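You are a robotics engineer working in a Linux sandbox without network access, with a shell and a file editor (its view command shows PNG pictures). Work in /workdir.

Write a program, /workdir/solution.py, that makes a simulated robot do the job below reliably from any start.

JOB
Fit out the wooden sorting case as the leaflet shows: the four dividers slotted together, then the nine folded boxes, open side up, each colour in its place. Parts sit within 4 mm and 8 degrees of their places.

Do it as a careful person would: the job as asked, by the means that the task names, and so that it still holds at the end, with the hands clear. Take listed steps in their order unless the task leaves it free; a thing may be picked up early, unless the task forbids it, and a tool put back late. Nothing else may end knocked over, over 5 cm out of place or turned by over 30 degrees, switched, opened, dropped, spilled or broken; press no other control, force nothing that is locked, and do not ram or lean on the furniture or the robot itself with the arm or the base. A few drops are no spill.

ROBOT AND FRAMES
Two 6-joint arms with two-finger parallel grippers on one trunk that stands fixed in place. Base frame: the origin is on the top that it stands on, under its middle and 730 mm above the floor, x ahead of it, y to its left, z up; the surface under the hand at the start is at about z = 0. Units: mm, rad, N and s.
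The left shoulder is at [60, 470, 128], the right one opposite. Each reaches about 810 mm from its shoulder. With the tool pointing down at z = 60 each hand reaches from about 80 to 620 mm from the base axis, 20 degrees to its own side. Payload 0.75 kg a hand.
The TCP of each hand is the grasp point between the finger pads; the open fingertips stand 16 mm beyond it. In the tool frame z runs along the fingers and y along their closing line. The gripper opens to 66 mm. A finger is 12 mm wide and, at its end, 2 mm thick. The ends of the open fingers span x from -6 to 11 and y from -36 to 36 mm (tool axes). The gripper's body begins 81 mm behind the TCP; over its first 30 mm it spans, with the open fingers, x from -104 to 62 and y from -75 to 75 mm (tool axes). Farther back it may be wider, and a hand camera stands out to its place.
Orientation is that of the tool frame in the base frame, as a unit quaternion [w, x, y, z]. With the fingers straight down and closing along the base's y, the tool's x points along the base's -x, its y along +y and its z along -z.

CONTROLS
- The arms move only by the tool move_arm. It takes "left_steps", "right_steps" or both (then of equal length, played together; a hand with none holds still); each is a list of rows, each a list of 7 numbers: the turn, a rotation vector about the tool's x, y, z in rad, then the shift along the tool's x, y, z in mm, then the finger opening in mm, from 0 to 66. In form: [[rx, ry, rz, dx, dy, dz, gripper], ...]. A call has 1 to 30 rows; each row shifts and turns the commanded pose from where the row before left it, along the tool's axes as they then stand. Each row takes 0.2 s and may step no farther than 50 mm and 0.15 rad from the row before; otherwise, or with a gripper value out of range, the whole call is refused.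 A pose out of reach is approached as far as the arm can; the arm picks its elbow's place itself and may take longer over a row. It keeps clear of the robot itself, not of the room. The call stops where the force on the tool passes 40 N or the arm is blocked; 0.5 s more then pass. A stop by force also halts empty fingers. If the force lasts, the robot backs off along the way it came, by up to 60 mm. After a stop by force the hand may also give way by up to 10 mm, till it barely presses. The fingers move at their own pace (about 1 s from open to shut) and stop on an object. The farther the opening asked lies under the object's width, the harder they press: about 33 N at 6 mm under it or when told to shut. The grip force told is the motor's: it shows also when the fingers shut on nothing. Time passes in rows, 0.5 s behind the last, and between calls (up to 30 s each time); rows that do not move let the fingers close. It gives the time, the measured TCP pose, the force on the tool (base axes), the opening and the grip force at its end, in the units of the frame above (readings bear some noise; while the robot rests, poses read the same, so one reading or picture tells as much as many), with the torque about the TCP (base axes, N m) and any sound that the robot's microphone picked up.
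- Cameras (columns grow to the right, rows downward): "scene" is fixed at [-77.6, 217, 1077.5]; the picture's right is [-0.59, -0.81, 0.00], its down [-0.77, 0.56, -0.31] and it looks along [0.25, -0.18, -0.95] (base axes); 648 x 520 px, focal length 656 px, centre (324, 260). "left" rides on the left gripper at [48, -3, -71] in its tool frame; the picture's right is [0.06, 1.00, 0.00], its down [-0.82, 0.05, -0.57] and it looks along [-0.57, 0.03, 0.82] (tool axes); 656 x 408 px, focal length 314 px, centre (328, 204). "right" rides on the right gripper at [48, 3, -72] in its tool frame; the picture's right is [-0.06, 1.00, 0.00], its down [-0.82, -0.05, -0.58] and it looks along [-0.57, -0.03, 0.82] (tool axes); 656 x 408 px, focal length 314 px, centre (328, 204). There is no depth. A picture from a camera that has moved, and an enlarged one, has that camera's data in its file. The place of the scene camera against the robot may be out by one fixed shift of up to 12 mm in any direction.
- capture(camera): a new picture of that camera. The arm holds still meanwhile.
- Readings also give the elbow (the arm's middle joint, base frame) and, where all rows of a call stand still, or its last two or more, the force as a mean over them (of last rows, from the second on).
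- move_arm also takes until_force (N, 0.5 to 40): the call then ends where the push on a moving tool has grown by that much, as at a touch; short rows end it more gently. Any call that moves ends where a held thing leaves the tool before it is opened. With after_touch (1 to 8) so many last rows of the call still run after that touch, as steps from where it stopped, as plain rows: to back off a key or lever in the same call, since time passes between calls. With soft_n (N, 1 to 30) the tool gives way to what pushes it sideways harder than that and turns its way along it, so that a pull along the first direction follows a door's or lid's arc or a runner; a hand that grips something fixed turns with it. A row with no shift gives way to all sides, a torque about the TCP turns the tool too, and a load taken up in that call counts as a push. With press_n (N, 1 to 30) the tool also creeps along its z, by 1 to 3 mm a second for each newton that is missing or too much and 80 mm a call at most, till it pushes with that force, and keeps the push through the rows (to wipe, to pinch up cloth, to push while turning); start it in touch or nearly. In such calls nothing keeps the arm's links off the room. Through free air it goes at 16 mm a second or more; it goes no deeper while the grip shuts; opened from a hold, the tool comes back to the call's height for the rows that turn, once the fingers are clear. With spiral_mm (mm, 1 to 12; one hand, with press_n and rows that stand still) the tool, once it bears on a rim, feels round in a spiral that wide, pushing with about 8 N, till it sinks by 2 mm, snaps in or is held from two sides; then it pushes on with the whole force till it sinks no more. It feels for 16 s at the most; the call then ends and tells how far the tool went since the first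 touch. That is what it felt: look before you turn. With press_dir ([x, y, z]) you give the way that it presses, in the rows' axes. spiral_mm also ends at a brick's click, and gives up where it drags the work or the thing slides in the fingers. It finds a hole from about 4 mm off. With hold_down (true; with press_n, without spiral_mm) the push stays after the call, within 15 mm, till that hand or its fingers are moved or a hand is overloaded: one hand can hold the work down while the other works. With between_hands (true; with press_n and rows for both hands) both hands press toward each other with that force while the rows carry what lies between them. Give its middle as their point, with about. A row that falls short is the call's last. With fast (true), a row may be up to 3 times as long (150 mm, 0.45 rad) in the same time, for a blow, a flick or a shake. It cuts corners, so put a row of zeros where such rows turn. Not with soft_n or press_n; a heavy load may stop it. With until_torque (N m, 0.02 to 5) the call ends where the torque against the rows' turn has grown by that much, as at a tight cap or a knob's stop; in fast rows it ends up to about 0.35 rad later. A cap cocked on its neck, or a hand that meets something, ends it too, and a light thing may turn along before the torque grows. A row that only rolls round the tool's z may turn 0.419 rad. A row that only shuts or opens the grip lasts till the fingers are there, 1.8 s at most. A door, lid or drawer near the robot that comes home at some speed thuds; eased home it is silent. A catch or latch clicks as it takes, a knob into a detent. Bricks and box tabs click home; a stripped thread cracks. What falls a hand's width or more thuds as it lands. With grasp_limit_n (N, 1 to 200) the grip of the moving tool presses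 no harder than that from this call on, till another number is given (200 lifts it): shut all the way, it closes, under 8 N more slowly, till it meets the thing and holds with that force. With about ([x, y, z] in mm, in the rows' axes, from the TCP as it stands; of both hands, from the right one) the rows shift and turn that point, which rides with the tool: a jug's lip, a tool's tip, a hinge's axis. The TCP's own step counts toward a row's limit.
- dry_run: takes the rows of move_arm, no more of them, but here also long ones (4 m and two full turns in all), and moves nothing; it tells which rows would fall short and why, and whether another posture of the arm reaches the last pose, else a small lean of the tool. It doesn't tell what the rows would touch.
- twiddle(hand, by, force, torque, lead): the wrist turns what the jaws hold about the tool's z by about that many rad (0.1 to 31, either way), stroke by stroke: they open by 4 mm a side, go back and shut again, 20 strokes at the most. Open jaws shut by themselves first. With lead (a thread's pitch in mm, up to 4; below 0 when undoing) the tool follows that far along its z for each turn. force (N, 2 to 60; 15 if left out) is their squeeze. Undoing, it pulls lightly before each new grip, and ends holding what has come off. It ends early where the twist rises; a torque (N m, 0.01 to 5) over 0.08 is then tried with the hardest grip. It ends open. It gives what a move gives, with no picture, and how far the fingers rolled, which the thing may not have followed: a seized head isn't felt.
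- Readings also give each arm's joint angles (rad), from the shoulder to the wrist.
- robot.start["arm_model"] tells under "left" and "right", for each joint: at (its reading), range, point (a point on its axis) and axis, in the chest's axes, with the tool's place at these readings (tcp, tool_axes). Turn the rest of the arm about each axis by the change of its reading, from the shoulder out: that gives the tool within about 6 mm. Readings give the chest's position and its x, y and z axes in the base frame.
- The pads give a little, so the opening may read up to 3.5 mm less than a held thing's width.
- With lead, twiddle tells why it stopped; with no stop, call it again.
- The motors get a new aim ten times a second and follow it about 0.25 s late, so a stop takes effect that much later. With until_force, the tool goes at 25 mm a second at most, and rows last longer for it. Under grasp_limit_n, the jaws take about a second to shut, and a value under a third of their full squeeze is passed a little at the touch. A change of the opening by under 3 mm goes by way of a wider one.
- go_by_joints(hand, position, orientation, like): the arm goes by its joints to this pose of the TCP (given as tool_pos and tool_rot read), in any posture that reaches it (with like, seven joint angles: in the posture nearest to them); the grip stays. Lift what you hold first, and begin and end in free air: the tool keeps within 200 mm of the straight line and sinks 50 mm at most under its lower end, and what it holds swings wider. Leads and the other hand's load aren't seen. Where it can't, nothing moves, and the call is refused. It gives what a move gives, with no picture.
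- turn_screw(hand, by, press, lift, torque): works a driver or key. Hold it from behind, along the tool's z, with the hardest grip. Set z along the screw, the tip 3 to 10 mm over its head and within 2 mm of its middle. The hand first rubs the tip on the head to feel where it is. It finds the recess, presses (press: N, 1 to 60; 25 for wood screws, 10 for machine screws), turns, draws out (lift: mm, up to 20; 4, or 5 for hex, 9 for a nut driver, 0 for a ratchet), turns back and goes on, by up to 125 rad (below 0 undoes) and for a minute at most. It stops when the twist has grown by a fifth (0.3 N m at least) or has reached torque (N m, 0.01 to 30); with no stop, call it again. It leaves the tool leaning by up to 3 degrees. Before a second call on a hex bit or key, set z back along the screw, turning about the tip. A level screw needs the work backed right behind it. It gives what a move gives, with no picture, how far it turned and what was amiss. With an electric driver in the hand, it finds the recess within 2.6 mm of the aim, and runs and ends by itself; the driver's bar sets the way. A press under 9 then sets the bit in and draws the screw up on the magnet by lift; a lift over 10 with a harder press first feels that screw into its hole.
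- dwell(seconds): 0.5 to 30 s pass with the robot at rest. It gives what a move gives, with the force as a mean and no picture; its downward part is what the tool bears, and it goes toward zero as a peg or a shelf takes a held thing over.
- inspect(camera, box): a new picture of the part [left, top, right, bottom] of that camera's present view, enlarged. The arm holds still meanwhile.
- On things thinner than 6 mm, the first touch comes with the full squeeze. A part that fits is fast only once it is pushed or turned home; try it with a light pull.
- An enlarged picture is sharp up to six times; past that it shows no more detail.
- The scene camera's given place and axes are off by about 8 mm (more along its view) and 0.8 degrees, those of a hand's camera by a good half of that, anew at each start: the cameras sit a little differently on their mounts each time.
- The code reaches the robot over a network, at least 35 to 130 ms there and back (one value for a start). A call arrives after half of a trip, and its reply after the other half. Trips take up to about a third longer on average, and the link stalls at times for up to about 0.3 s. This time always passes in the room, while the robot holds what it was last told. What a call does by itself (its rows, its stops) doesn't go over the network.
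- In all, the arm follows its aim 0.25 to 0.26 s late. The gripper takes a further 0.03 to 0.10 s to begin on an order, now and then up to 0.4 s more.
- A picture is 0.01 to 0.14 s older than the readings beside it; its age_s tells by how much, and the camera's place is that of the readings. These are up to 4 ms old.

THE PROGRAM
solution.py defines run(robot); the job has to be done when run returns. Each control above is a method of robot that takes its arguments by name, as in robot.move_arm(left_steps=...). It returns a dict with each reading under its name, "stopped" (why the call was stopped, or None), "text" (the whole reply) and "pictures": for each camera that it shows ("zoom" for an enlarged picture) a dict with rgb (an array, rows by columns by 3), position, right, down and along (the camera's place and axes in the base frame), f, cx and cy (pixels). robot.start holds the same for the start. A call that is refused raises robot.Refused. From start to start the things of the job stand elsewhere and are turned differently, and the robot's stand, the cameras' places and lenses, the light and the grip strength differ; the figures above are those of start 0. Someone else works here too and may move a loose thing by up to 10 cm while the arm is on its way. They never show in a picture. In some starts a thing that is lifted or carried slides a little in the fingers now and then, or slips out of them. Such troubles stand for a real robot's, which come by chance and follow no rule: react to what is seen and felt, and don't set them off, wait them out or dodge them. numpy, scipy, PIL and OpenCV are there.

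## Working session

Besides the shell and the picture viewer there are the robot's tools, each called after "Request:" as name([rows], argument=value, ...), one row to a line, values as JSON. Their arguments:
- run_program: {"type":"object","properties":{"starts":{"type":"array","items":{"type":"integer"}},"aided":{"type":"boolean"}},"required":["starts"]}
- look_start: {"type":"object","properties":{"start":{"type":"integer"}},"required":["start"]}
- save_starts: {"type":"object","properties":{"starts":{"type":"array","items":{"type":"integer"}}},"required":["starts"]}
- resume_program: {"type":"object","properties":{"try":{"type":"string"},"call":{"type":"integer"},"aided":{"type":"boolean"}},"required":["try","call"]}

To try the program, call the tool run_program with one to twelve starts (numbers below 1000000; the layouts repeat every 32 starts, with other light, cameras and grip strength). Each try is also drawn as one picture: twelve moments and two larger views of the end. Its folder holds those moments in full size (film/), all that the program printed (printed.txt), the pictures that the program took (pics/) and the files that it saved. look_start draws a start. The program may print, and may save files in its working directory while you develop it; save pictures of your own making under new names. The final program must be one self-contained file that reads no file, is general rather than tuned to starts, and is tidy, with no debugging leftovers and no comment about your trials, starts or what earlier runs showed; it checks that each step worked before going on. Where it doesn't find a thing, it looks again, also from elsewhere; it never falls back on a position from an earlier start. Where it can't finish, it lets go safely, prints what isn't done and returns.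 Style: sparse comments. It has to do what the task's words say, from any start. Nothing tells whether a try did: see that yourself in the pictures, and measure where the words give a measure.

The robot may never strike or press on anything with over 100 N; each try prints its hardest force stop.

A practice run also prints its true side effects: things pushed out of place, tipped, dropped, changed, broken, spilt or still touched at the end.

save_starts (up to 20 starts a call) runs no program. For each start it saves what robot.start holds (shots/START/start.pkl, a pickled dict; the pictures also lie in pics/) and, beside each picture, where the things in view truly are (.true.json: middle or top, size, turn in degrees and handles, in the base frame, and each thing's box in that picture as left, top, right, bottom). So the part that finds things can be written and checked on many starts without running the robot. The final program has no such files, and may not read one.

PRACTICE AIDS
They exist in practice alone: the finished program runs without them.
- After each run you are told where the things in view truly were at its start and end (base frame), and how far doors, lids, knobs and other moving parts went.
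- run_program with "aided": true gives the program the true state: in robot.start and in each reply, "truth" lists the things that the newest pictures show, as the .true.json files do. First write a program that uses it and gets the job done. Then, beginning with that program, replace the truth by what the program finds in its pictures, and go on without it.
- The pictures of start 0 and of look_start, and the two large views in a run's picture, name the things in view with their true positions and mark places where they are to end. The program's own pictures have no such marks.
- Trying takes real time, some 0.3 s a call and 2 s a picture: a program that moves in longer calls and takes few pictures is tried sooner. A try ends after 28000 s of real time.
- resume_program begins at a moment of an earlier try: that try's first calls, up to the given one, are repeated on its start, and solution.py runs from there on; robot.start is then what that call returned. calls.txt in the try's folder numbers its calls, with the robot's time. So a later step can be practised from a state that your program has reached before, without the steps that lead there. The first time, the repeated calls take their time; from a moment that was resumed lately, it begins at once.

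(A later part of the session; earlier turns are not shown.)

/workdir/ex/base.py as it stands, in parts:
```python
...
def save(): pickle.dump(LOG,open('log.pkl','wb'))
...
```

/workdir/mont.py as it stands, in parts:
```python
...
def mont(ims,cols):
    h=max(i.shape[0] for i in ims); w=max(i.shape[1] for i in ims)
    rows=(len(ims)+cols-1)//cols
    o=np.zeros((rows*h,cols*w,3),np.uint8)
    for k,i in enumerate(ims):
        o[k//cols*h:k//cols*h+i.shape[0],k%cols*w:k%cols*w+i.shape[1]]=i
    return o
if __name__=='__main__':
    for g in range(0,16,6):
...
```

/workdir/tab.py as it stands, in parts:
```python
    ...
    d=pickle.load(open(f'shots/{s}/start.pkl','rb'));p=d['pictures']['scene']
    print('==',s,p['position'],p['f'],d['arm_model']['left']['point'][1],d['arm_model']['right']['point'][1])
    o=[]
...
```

View /workdir/v/b.png

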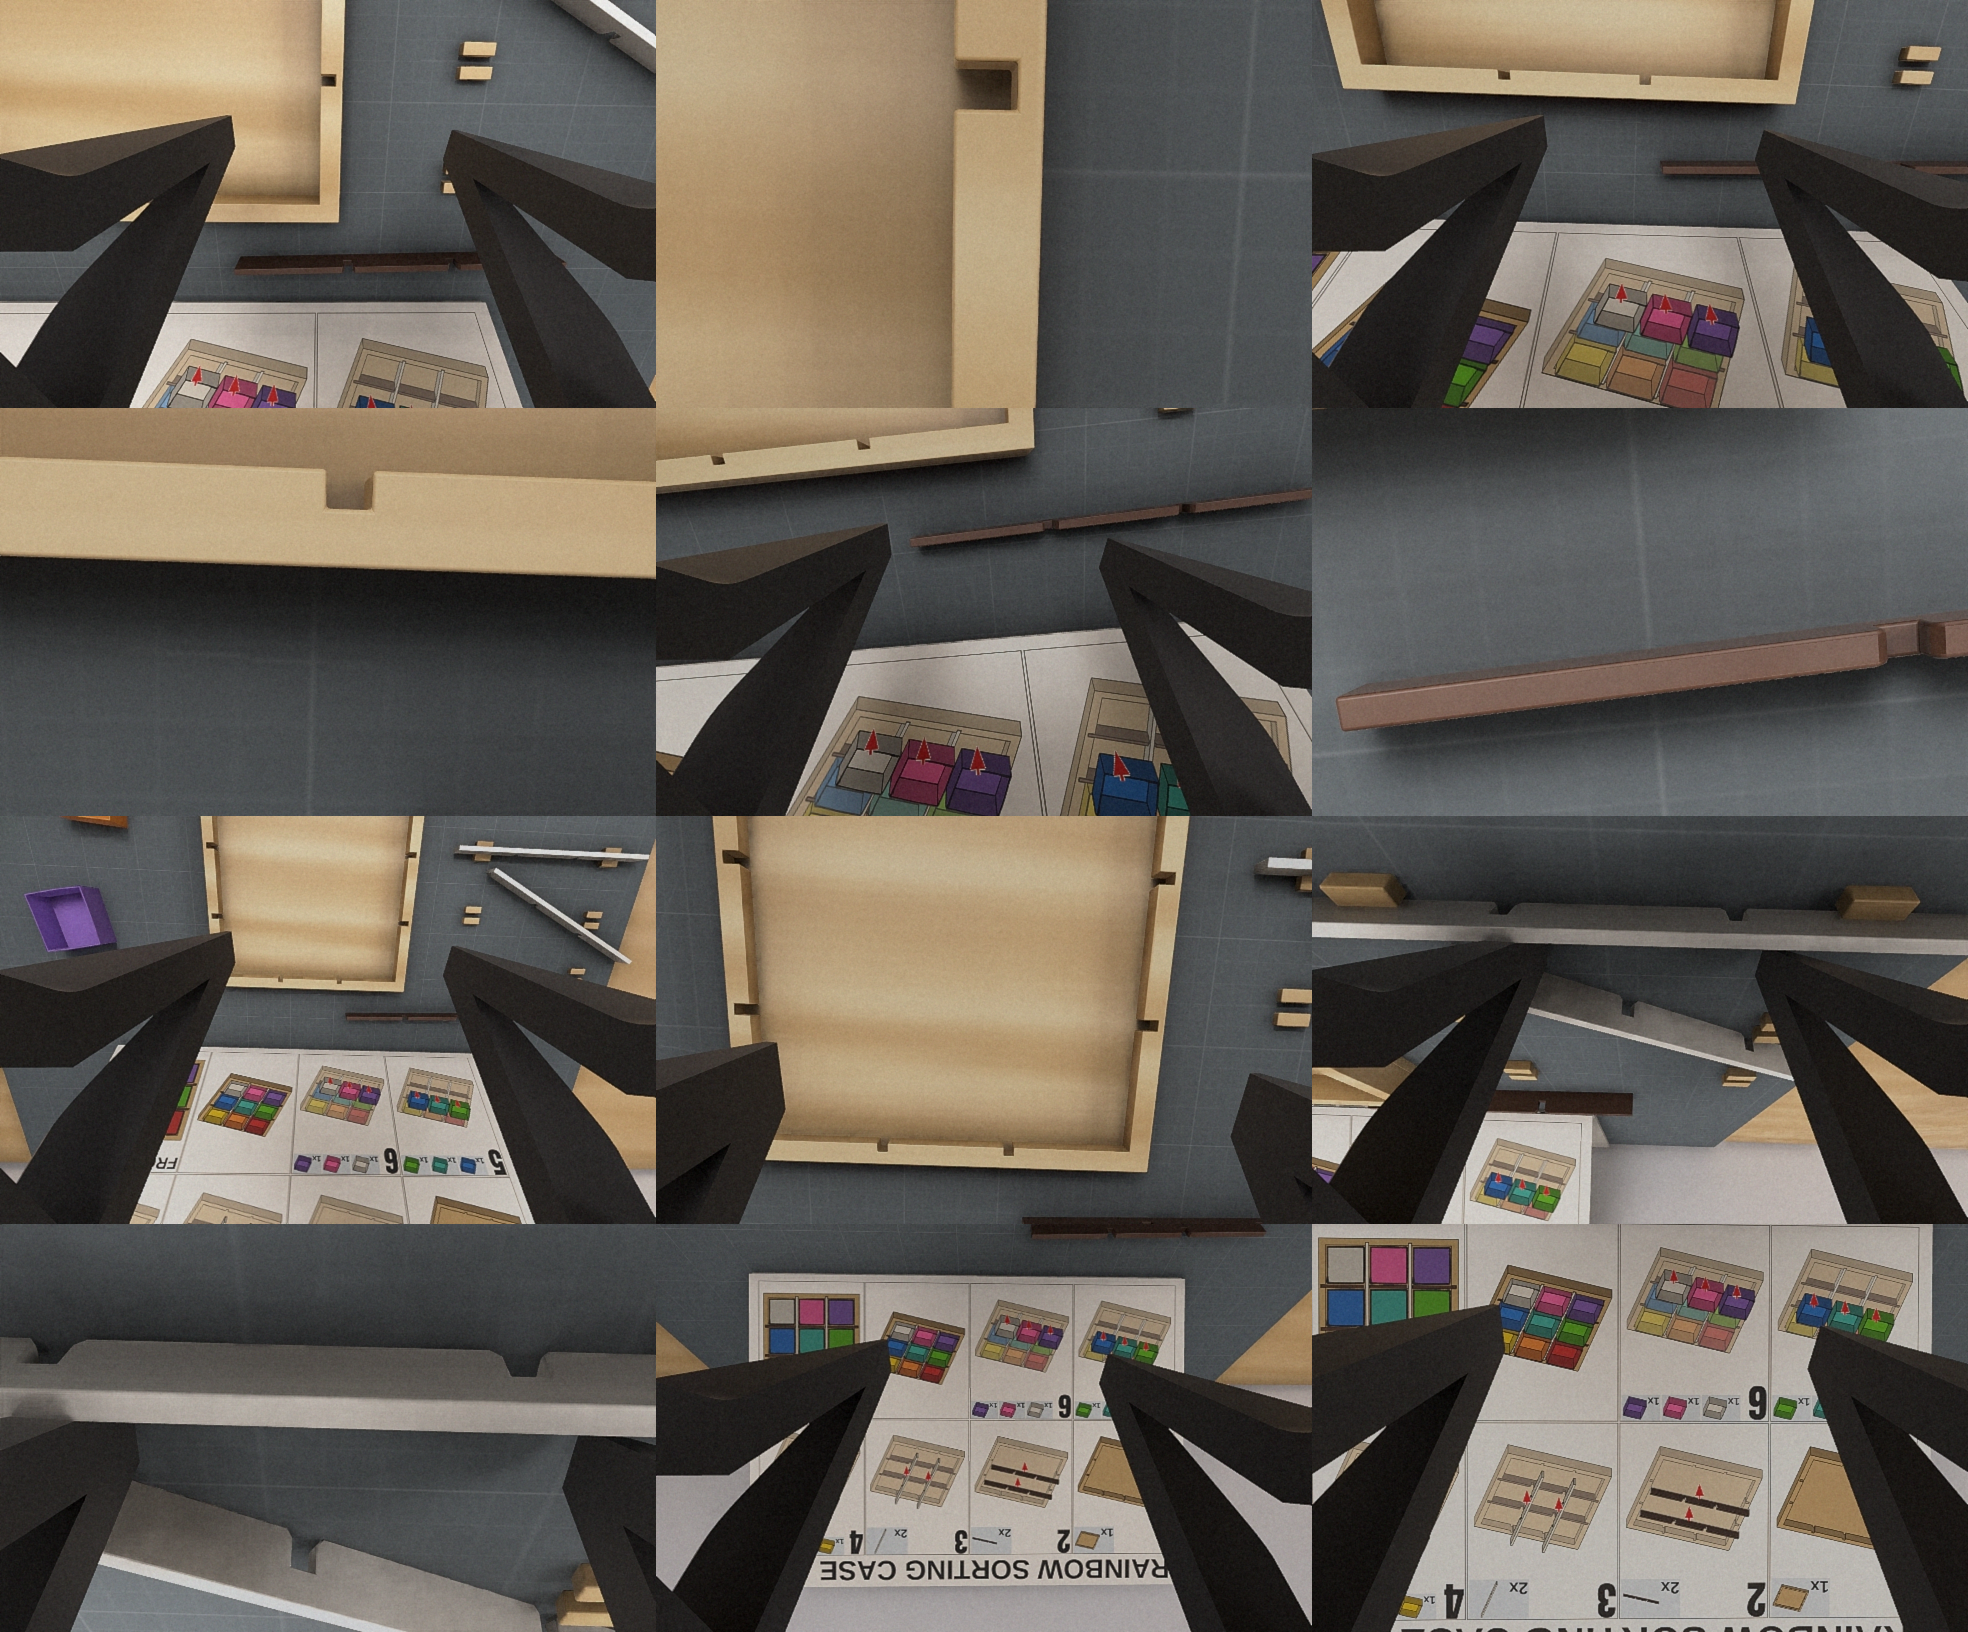

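View /workdir/v/c.png

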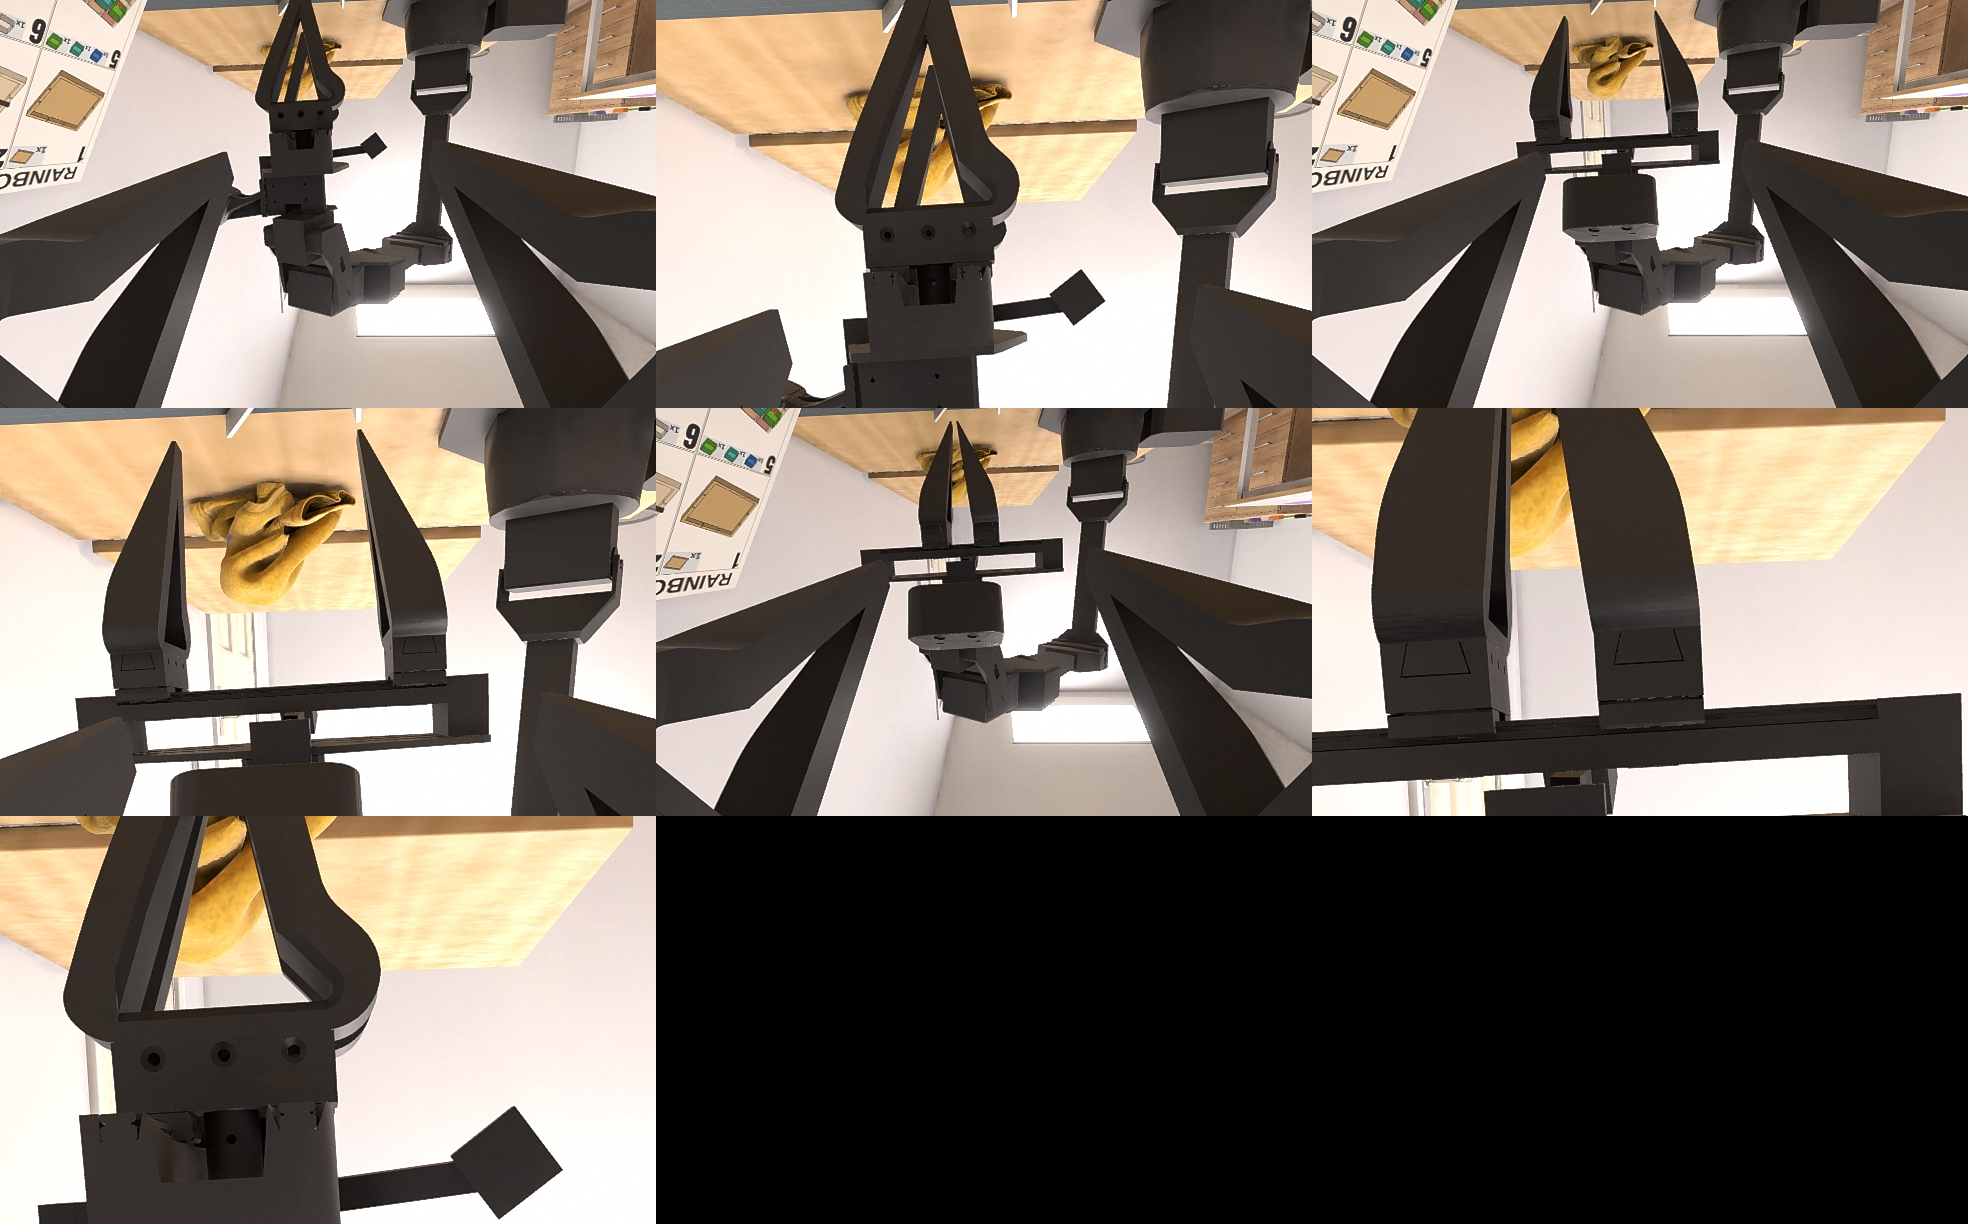

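```bash
cd /workdir; cat > ex/fit0.py <<'E'
import numpy as np,cv2,json,glob,pickle,os
from PIL import Image
from scipy.spatial.transform import Rotation as Rot
from scipy.optimize import least_squares
np.set_printoptions(precision=2,suppress=True,linewidth=200)
def rv(v): return Rot.from_rotvec(v).as_matrix()
def lg(R): return Rot.from_matrix(R).as_rotvec()
def q2R(q): return Rot.from_quat([q[1],q[2],q[3],q[0]]).as_matrix()
def ortho(R):
    u,s,vt=np.linalg.svd(R);return u@vt
def load(f):
    j=json.load(open(f.replace('.png','.json')));j['rgb']=np.array(Image.open(f).convert('RGB'))
    j['p']=np.array(j['position']);j['R']=ortho(np.array([j['right'],j['down'],j['along']]).T);return j
def proj(c,p,R,P):
    d=(P-p)@R;return np.c_[c['cx']+c['f']*d[:,0]/d[:,2],c['cy']+c['f']*d[:,1]/d[:,2]],d[:,2]
def case_model(G=30.67,W=5.3,fl=6):
    E=[];B=[(np.array([-100,-100,0]),np.array([100,100,fl]))]
    for k in range(4):
        R=rv([0,0,k*np.pi/2]);dep=7 if k%2==0 else 4
        e=[((100,-100,22),(100,100,22)),((100,-100,0),(100,100,0)),((100,100,0),(100,100,22))]
        ys=[-90,-G-W/2,-G+W/2,G-W/2,G+W/2,90]
        for i in (0,2,4): e.append(((90,ys[i],22),(90,ys[i+1],22)))
        for i in (1,3):
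            e+=[((90,ys[i],22),(90+dep,ys[i],22)),((90,ys[i+1],22),(90+dep,ys[i+1],22)),((90+dep,ys[i],22),(90+dep,ys[i+1],22))]
        E+=[(R@a,R@b) for a,b in e]
        bs=[((90+dep,-100,0),(100,100,22))]+[((90,ys[i],0),(100,ys[i+1],22)) for i in (0,2,4)]
        B+=[(np.minimum(R@a,R@b),np.maximum(R@a,R@b)) for a,b in bs]
    return np.array(E),np.array(B)
def blocked(o,P,B,sh=.2):
    d=P-o;d=np.where(abs(d)<1e-9,1e-9,d)
    t0=(B[None,:,0]+sh-o)/d[:,None];t1=(B[None,:,1]-sh-o)/d[:,None]
    a=np.minimum(t0,t1).max(2);b=np.maximum(t0,t1).min(2)
    return ((a<b)&(a<1)&(b>0)).any(1)
def samples(E,step):
    P=[];T=[];I=[]
    for i,(a,b) in enumerate(E):
        L=np.linalg.norm(b-a);n=max(1,int(L/step))
        for t in (np.arange(n)+.5)/n:P.append(a+(b-a)*t);T.append((b-a)/L);I.append(i)
    return np.array(P),np.array(T),np.array(I)
def view(c,p,R,P,T,B,mask):
    uv,z=proj(c,p,R,P);t=proj(c,p,R,P+T*.1)[0]-uv;t/=np.linalg.norm(t,axis=1)[:,None]
    h,w=mask.shape
    ok=(z>10)&(uv[:,0]>3)&(uv[:,0]<w-3)&(uv[:,1]>3)&(uv[:,1]<h-3)
    ok[ok]=mask[uv[ok,1].astype(int),uv[ok,0].astype(int)]
    ok[ok]=~blocked(p,P[ok],B)
    return ok,uv,t
def search(img,uv,t,rng):
    n=np.c_[-t[:,1],t[:,0]];s=np.arange(-rng-1,rng+1.01,.5);a=np.arange(-2,2.1,1)
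    X=uv[:,None,None]+n[:,None,None]*s[None,:,None,None]+t[:,None,None]*a[None,None,:,None]-.5
    X=X.reshape(len(uv),-1,2).astype(np.float32)
    pr=cv2.remap(img,X[...,0],X[...,1],cv2.INTER_LINEAR,borderMode=cv2.BORDER_REPLICATE).reshape(len(uv),len(s),len(a),-1).mean(2)
    g=np.linalg.norm(pr[:,2:]-pr[:,:-2],axis=2);s=s[1:-1]
    pk=(g[:,1:-1]>=g[:,2:])&(g[:,1:-1]>g[:,:-2])
    sc=np.where(pk,np.sqrt(g[:,1:-1])*np.exp(-.5*(s[1:-1]/rng)**2),0);k=sc.argmax(1)+1;i=np.arange(len(uv))
    a,b,c=g[i,k-1],g[i,k],g[i,k+1]
    off=s[k]+.25*(a-c)/np.minimum(a-2*b+c,-1e-6)
    return n,off,np.where(sc.max(1)>0,b,0)
def fitcam(c,p,R,mask,model,sp=10,sr=.08,rngs=(10,6,4,3,2,2),dbg=None):
    E,B=model;P,T,I=samples(E,3)
    img=cv2.GaussianBlur(c['rgb'].astype(np.float32),(0,0),.7)
    x=np.zeros(6)
    for rng in rngs:
        pp,RR=p+x[:3],rv(x[3:])@R
        ok,uv,t=view(c,pp,RR,P,T,B,mask)
        n,off,g=search(img,uv[ok],t[ok],rng);w=np.clip((g-3)/12,0,1)
        d=(uv[ok]*n).sum(1)+off
        def f(x):
            r=(proj(c,p+x[:3],rv(x[3:])@R,P[ok])[0]*n).sum(1)-d
            return np.r_[r*w,x[:3]/sp,x[3:]/sr]
        s=least_squares(f,x,loss='cauchy',f_scale=max(.3,rng/6),x_scale=[1,1,1,.01,.01,.01]);x=s.x
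    r=s.fun[:-6]/np.maximum(w,1e-3)
    if dbg is not None:
        o=c['rgb'].copy()
        for q,rr,ww in zip(proj(c,p+x[:3],rv(x[3:])@R,P[ok])[0],r,w):cv2.circle(o,tuple(q.astype(int)),1,(0,255,0) if abs(rr)<.7 and ww>.3 else (255,0,0),-1)
        dbg.append(o)
    return p+x[:3],rv(x[3:])@R,np.mean((abs(r)<.7)&(w>.3)),np.median(abs(r[w>.3])),ok.sum(),np.sqrt(np.diag(np.linalg.inv(s.jac.T@s.jac)))*.3
def coarse(c,p,R,mask,model):
    E,B=model;P,T,I=samples(E,5)
    img=cv2.GaussianBlur(c['rgb'].astype(np.float32),(0,0),1.2)
    gx=cv2.Sobel(img,-1,1,0)/8;gy=cv2.Sobel(img,-1,0,1)/8
    M=[]
    for k in range(12):
        a=k*np.pi/12;m=np.minimum(np.linalg.norm(gx*np.cos(a)+gy*np.sin(a),axis=2),25)*mask
        M.append(cv2.copyMakeBorder(cv2.dilate(m.astype(np.float32),np.ones((3,3))),60,60,60,60,cv2.BORDER_CONSTANT))
    M=np.array(M);best=[]
    for a in np.radians(np.arange(-7,7.1,.7)):
      for b in np.radians(np.arange(-7,7.1,.7)):
        for cc in np.radians(np.arange(-6,6.1,2)):
            RR=R@rv([a,b,cc]);uv,z=proj(c,p,RR,P);t=proj(c,p,RR,P+T*.1)[0]-uv
            k=np.round((np.arctan2(t[:,1],t[:,0])+np.pi/2)/np.pi*12).astype(int)%12
            u=np.clip(uv+60,0,[M.shape[2]-1,M.shape[1]-1]).astype(int)
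            if not best:vis=~blocked(p,P,B)
            best.append(((M[k,u[:,1],u[:,0]]*vis).sum(),RR))
    return max(best,key=lambda b:b[0])[1]
if __name__=='__main__':
    import sys;sys.path.insert(0,'.')
    from mont import mont
    d='runs/006_start0/';fs=sorted(glob.glob(d+'pics/*left.png'))[1:]
    log=pickle.load(open(d+'log.pkl','rb'));mv=[log[i-1] for i,l in enumerate(log) if l['kind']=='pic']
    ims=np.array([load(f)['rgb'] for f in fs[5:]]).max(3)
    mask=cv2.erode((np.percentile(ims,70,axis=0)>95).astype(np.uint8),np.ones((9,9)))>0
    Rc=rv([0,0,-np.pi/2]);pc=np.array([279,82,9.])
    dbg=[];out=[]
    for f,m in list(zip(fs,mv))[4:]:
        c=load(f);p=Rc.T@(c['p']-pc);R=Rc.T@c['R']
        if m['g']<60:continue
        R0=coarse(c,p,R,mask,case_model())
        p1,R1,q,med,n,sd=fitcam(c,p,R0,mask,case_model(),dbg=dbg)
        p1=Rc@p1+pc;R1=Rc@R1;qj=np.array(m['r']['left_joint angles'])
        print(f[-12:-9],p1-c['p'],np.degrees(lg(R1@c['R'].T)),'%.2f %.2f'%(q,med),n,sd[:3],qj[[0,1,3,4,5,6]])
        out.append(dict(p0=c['p'],R0=c['R'],p1=p1,R1=R1,q=qj,m=m,sd=sd,qual=q))
    pickle.dump(out,open('ex/cal006.pkl','wb'))
    Image.fromarray(mont(dbg[:12],3)).save('v/a.png')
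E
python3 ex/fit0.py
```

```text
017 [ 4.22 -4.28 -2.  ] [ 0.65 -1.78 -2.13] 1.00 0.08 216 [0.49 0.43 0.07] [0.96 0.41 1.15 0.14 1.68 0.97]
019 [ 4.05 -3.23 -0.38] [ 0.73 -1.85 -2.64] 1.00 0.08 99 [0.75 0.54 0.09] [1.02 0.39 1.41 0.   1.36 1.02]
022 [ 3.37 -3.33  2.33] [ 0.91 -1.98 -2.94] 1.00 0.06 201 [0.34 0.26 0.12] [ 1.27  0.22  1.63 -0.36  1.22  1.38]
024 [ 1.16 -8.05 -0.78] [ 0.53 -1.37 -2.08] 1.00 0.08 215 [0.34 0.39 0.07] [1.03 0.5  1.01 0.04 1.79 0.25]
026 [ 1.46 -6.82  0.5 ] [ 0.67 -1.52 -2.68] 1.00 0.07 75 [0.23 0.22 0.07] [ 1.04  0.41  1.38 -0.    1.37  0.26]
029 [ 1.28 -6.24  2.65] [ 1.01 -1.96 -2.9 ] 1.00 0.10 198 [0.56 0.56 0.16] [ 1.13  0.04  1.86 -0.15  0.93  0.41]
031 [-2.08 -8.29  0.45] [ 0.78 -0.92 -2.18] 1.00 0.08 203 [0.43 0.52 0.06] [ 1.11  0.49  1.04 -0.08  1.77 -0.47]
033 [ -2.32 -17.02   1.61] [ 0.78 -1.26 -2.7 ] 0.92 0.02 88 [0.81 0.82 0.08] [ 1.08  0.41  1.38 -0.01  1.37 -0.49]
036 [-2.19 -5.89  2.88] [ 1.06 -1.73 -2.83] 1.00 0.12 191 [0.2  0.36 0.09] [ 0.93  0.08  1.82  0.24  0.99 -0.75]
038 [-5.65 -5.76  2.26] [ 1.24 -1.31 -2.37] 1.00 0.06 272 [0.26 0.25 0.06] [ 1.1   0.32  1.3  -0.    1.52 -1.25]
040 [-5.8  -4.67  2.1 ] [ 1.07 -1.35 -2.62] 1.00 0.06 73 [0.53 0.59 0.21] [ 1.1   0.35  1.43 -0.    1.35 -1.25]
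043 [-5.27 -3.79  3.17] [ 1.1  -1.46 -2.62] 1.00 0.06 163 [0.37 0.35 0.21] [ 0.83  0.29  1.53  0.35  1.32 -1.61]
045 [-5.6  -1.8   2.01] [ 1.53 -1.34 -2.49] 1.00 0.07 196 [0.59 0.47 0.09] [ 1.1   0.29  1.38 -0.    1.5  -2.04]
047 [-15.62  -1.74   2.14] [ 1.64 -1.38 -2.78] 0.80 0.11 138 [0.62 0.72 0.09] [ 1.1   0.29  1.53 -0.    1.32 -2.04]
050 [-5.1  -0.69  2.78] [ 1.19 -1.3  -2.42] 1.00 0.08 199 [0.32 0.17 0.08] [ 0.89  0.52  1.14  0.26  1.7  -2.25]
052 [-3.62 -8.67  0.61] [ 0.8  -1.18 -2.18] 1.00 0.12 206 [0.53 0.68 0.07] [ 1.11  0.48  1.04 -0.09  1.77 -0.47]
054 [ -2.67 -17.03   1.38] [ 0.77 -1.33 -2.68] 0.89 0.05 87 [0.84 0.78 0.08] [ 1.08  0.41  1.38 -0.01  1.37 -0.49]
057 [-2.13 -5.87  3.03] [ 1.06 -1.68 -2.85] 0.99 0.11 193 [0.2  0.34 0.09] [ 0.93  0.08  1.82  0.24  0.98 -0.75]
059 [ 3.74  0.46 -1.85] [ 0.99 -2.17 -2.31] 1.00 0.07 226 [0.31 0.32 0.06] [0.94 0.26 1.4  0.17 1.46 1.7 ]
062 [ 3.57  0.48 -0.45] [ 1.09 -2.02 -2.66] 0.99 0.06 111 [0.63 0.87 0.34] [1.01 0.31 1.49 0.   1.33 1.79]
064 [ 3.98 -1.84  1.83] [ 1.31 -1.7  -2.48] 1.00 0.08 239 [0.39 0.4  0.1 ] [ 1.26  0.44  1.28 -0.31  1.58  2.06]
066 [ 0.59  2.99 -0.93] [ 1.42 -2.16 -2.38] 1.00 0.09 204 [0.55 0.57 0.06] [0.99 0.15 1.56 0.09 1.29 2.54]
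069 [0.76 2.59 0.11] [ 1.51 -1.91 -2.6 ] 1.00 0.10 133 [0.47 0.53 0.08] [ 1.04  0.27  1.56 -0.    1.29  2.61]
071 [0.41 1.51 2.21] [ 1.21 -1.59 -2.32] 1.00 0.08 204 [0.24 0.34 0.11] [ 1.15  0.67  0.89 -0.15  1.89  2.69]
```

```bash
cd /workdir; cat > ex/kin0.py <<'E'
import sys;sys.path.insert(0,'ex')
from fit0 import *
st=pickle.load(open('shots/0/start.pkl','rb'));am=st['arm_model']['left']
J=[0,1,3,4,5,6]
at=np.array(am['at'])[J];pt=np.array(am['point'])[J]+[0,0,128];ax=np.array(am['axis'])[J];ax/=np.linalg.norm(ax,axis=1)[:,None]
tcp=np.array(am['tcp'])+[0,0,128];R0=ortho(np.array(am['tool_axes']).T)
def fk(q):
    R=np.eye(3);p=np.zeros(3);P=[];A=[]
    for i in range(6):
        P.append(R@pt[i]+p);A.append(R@ax[i]);r=rv(ax[i]*(q[i]-at[i]));p=p+R@(pt[i]-r@pt[i]);R=R@r
    return R@tcp+p,R@R0,np.array(P),np.array(A)
if __name__=='__main__':
    D=[d for d in pickle.load(open('ex/cal006.pkl','rb')) if d['qual']>.95]
    print('tcp check',np.array([fk(d['q'][J])[0]-d['m']['r']['left_tool_pos'] for d in D]).std(0))
    p,R,P,A=fk(np.zeros(6));print(p,R,P,A,sep='\n')
    for d in D:
        tp,tR=np.array(d['m']['r']['left_tool_pos']),q2R(d['m']['r']['left_tool_rot'])
        d['cp']=tR.T@(d['p0']-tp);d['cR']=tR.T@d['R0']
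    cp=np.mean([d['cp'] for d in D],0);cR=ortho(np.mean([d['cR'] for d in D],0));print(cp,cR,np.std([d['cp'] for d in D],0))
    def ik(p,R,q):
        s=least_squares(lambda q:np.r_[fk(q)[0]-p,300*lg(fk(q)[1]@R.T)],q);return s.x
    for d in D:
        R=d['R0']@cR.T;d['qq']=ik(d['p0']-R@cp,R,d['q'][J]);d['qc']=ik(d['m']['p'],d['m']['R'],d['qq'])
        print((d['qq']-d['q'][J])*1000,(d['qc']-d['qq'])*1000)
    pickle.dump((D,cp,cR),open('ex/cal006b.pkl','wb'))
    def res(x,flex,play):
        o=[]
        for d in D:
            q=d['qq'];p,R,P,A=fk(q);g=np.array([0,0,-1.])
            com=p-R@[0,0,110]
            tau=np.array([np.cross(com-P[i],g)@A[i] for i in range(6)])/300
            p,R,_,_=fk(q+x[:6]+flex*x[16:22]*tau+play*x[22:28]*np.clip((d['qc']-q)/.003,-1,1))
            W=rv([0,0,x[15]]);c=np.array([279,82,0])
            pc=W@(p+R@(cp+x[6:9])-c)+c+x[12:15];Rc=W@R@rv(x[9:12])@cR
            o.append(np.r_[pc-d['p1'],200*lg(Rc@d['R1'].T)])
        return np.array(o)
    sig=np.r_[[.03]*6,[5]*3,[.01]*3,[.3]*3,.005,[.03]*6,[.01]*6]
    for fl,pl in((0,0),(1,0),(0,1),(1,1)):
        s=least_squares(lambda x:np.r_[res(x,fl,pl).ravel()/.3,x/sig],np.zeros(28),x_scale=sig);x=s.x
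        print(fl,pl,res(x,fl,pl).std(0),'\n dq',np.degrees(x[:6]),'cam',x[6:9],np.degrees(x[9:12]),'w',x[12:15],np.degrees(x[15]),'\n flex',np.degrees(x[16:22]),'play',np.degrees(x[22:]))
E
python3 ex/kin0.py
```

```text
tcp check [0.24 0.21 0.39]
[119.61 469.96 927.7 ]
[[ 1.  0. -0.]
 [-0.  1.  0.]
 [ 0. -0.  1.]]
[[ 60.   470.    80.  ]
 [ 60.   470.   128.  ]
 [119.63 469.99 428.02]
 [119.65 470.04 627.97]
 [119.65 470.03 727.98]
 [119.73 470.02 832.69]]
[[ 0.  0. -1.]
 [ 0.  1.  0.]
 [ 0.  1. -0.]
 [-0. -0. -1.]
 [ 0.  1. -0.]
 [-0. -0. -1.]]
[ 47.89  -2.83 -70.91] [[ 0.06 -0.82 -0.57]
 [ 1.    0.05  0.03]
 [-0.   -0.58  0.82]] [0.25 0.16 0.17]
[ 0.43  1.11 -1.05 -0.45 -0.36 -0.49] [-0.08 -2.66 13.6   6.12 -8.32 -7.3 ]
[-0.61  0.59  0.09 -1.56  0.1   0.05] [  1.19 -25.26  16.25   2.25  -8.79  -0.41]
[ 1.36 -0.4   0.28 -1.34  0.5   1.43] [  0.78 -23.76  13.19   5.52  -5.81  -1.54]
[-1.48  1.    0.13 -0.13  0.48 -0.67] [-1.14  7.42 -8.95  8.07  4.59 -1.98]
[-0.11  0.17 -0.04 -1.08 -1.01  1.17] [  1.36 -17.41  -3.97   3.3    1.6   -0.16]
[ 0.27 -1.22  1.82 -1.48 -0.39  0.65] [ -1.47 -14.08   7.14   4.89 -10.58   1.31]
[ 0.12  0.61 -1.92 -0.15  1.38  1.16] [ 1.18  1.74 -1.65  3.14 -1.74 -3.2 ]
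[ 1.12 -1.29  0.04 -2.03 -0.79  0.44] [ -7.74 -16.6    9.41  16.21  -5.36 -10.17]
[-0.7  -0.53 -0.33 -1.69  0.42 -0.57] [ 0.37  5.52 -8.08  2.96  2.85 -3.71]
[ 0.74 -0.68  0.11 -1.39  0.76  0.43] [-1.07  1.6  15.59  3.64 -8.52 -2.58]
[-0.88 -0.88  0.1  -1.32  0.06 -0.09] [  1.67 -19.79  11.57   7.29   1.54  -3.46]
[ 0.85 -0.26 -0.73 -1.85  1.36  0.7 ] [  0.18 -19.79  -6.1    3.14   0.78  -2.  ]
[-0.81  0.47 -0.46 -0.56  0.51 -0.03] [-0.76  3.78 -3.24  8.14  0.76  0.38]
[ 0.05  1.31 -0.15 -1.22  0.26 -0.5 ] [ -0.75   8.04 -10.42   8.21   4.38   5.46]
[ 0.07 -0.52  1.08  0.03 -1.12  0.95] [ -6.69 -14.37   3.37  13.15  -1.04  -6.67]
[-0.67 -0.32 -0.68 -1.65 -1.08  0.91] [-3.09  6.74 -7.48  7.97  1.58  4.37]
[-0.56 -1.55  0.11 -1.    0.43  1.56] [ 2.73  6.46  9.7   1.76 -8.77  2.01]
[ 1.37 -1.32  0.65 -1.47  0.69  0.58] [ -4.36  10.59 -15.35   6.16   9.32  -4.01]
[-1.13 -1.77  0.2  -0.51 -0.79 -0.45] [ -4.27 -10.51  -0.16   6.15   0.94  -1.1 ]
[-0.31 -0.33  0.91 -1.7  -0.67  0.05] [-2.61 11.12  1.02  4.08  6.86 -4.07]
[ 0.4   2.02 -2.91 -1.39  2.05  0.1 ] [ 0.35  1.85 -2.16 -0.1   7.08  4.46]
0 0 [0.37 0.39 0.31 0.24 0.25 0.24] 
 dq [ 0.81  0.32 -0.06 -2.01 -0.12 -1.53] cam [-5.35 -3.03 -2.53] [ 0.34 -0.24  0.21] w [ 0.32 -0.65  0.42] 0.32534764093444224 
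 flex [0. 0. 0. 0. 0. 0.] play [0. 0. 0. 0. 0. 0.]
1 0 [0.37 0.39 0.31 0.24 0.26 0.24] 
 dq [ 0.81  0.33 -0.06 -2.01 -0.11 -1.54] cam [-5.35 -3.03 -2.53] [ 0.34 -0.24  0.21] w [ 0.3  -0.62  0.41] 0.32930478471612123 
 flex [ 0.   -0.   -0.02 -0.19  0.24 -0.  ] play [0. 0. 0. 0. 0. 0.]
0 1 [0.36 0.38 0.31 0.25 0.24 0.23] 
 dq [ 0.82  0.31 -0.08 -2.07 -0.1  -1.55] cam [-5.34 -3.01 -2.45] [ 0.34 -0.24  0.21] w [ 0.32 -0.66  0.4 ] 0.3389382172914536 
 flex [ 0.  0. -0. -0.  0. -0.] play [ 0.02  0.01  0.01  0.06 -0.   -0.01]
1 1 [0.36 0.39 0.31 0.24 0.25 0.23] 
 dq [ 0.82  0.36 -0.18 -2.07 -0.09 -1.56] cam [-5.33 -3.01 -2.45] [ 0.34 -0.24  0.21] w [ 0.29 -0.61  0.41] 0.3443677742884742 
 flex [-0.   -0.03  0.09 -0.13  0.25 -0.  ] play [ 0.02  0.01  0.    0.06  0.   -0.01]
```

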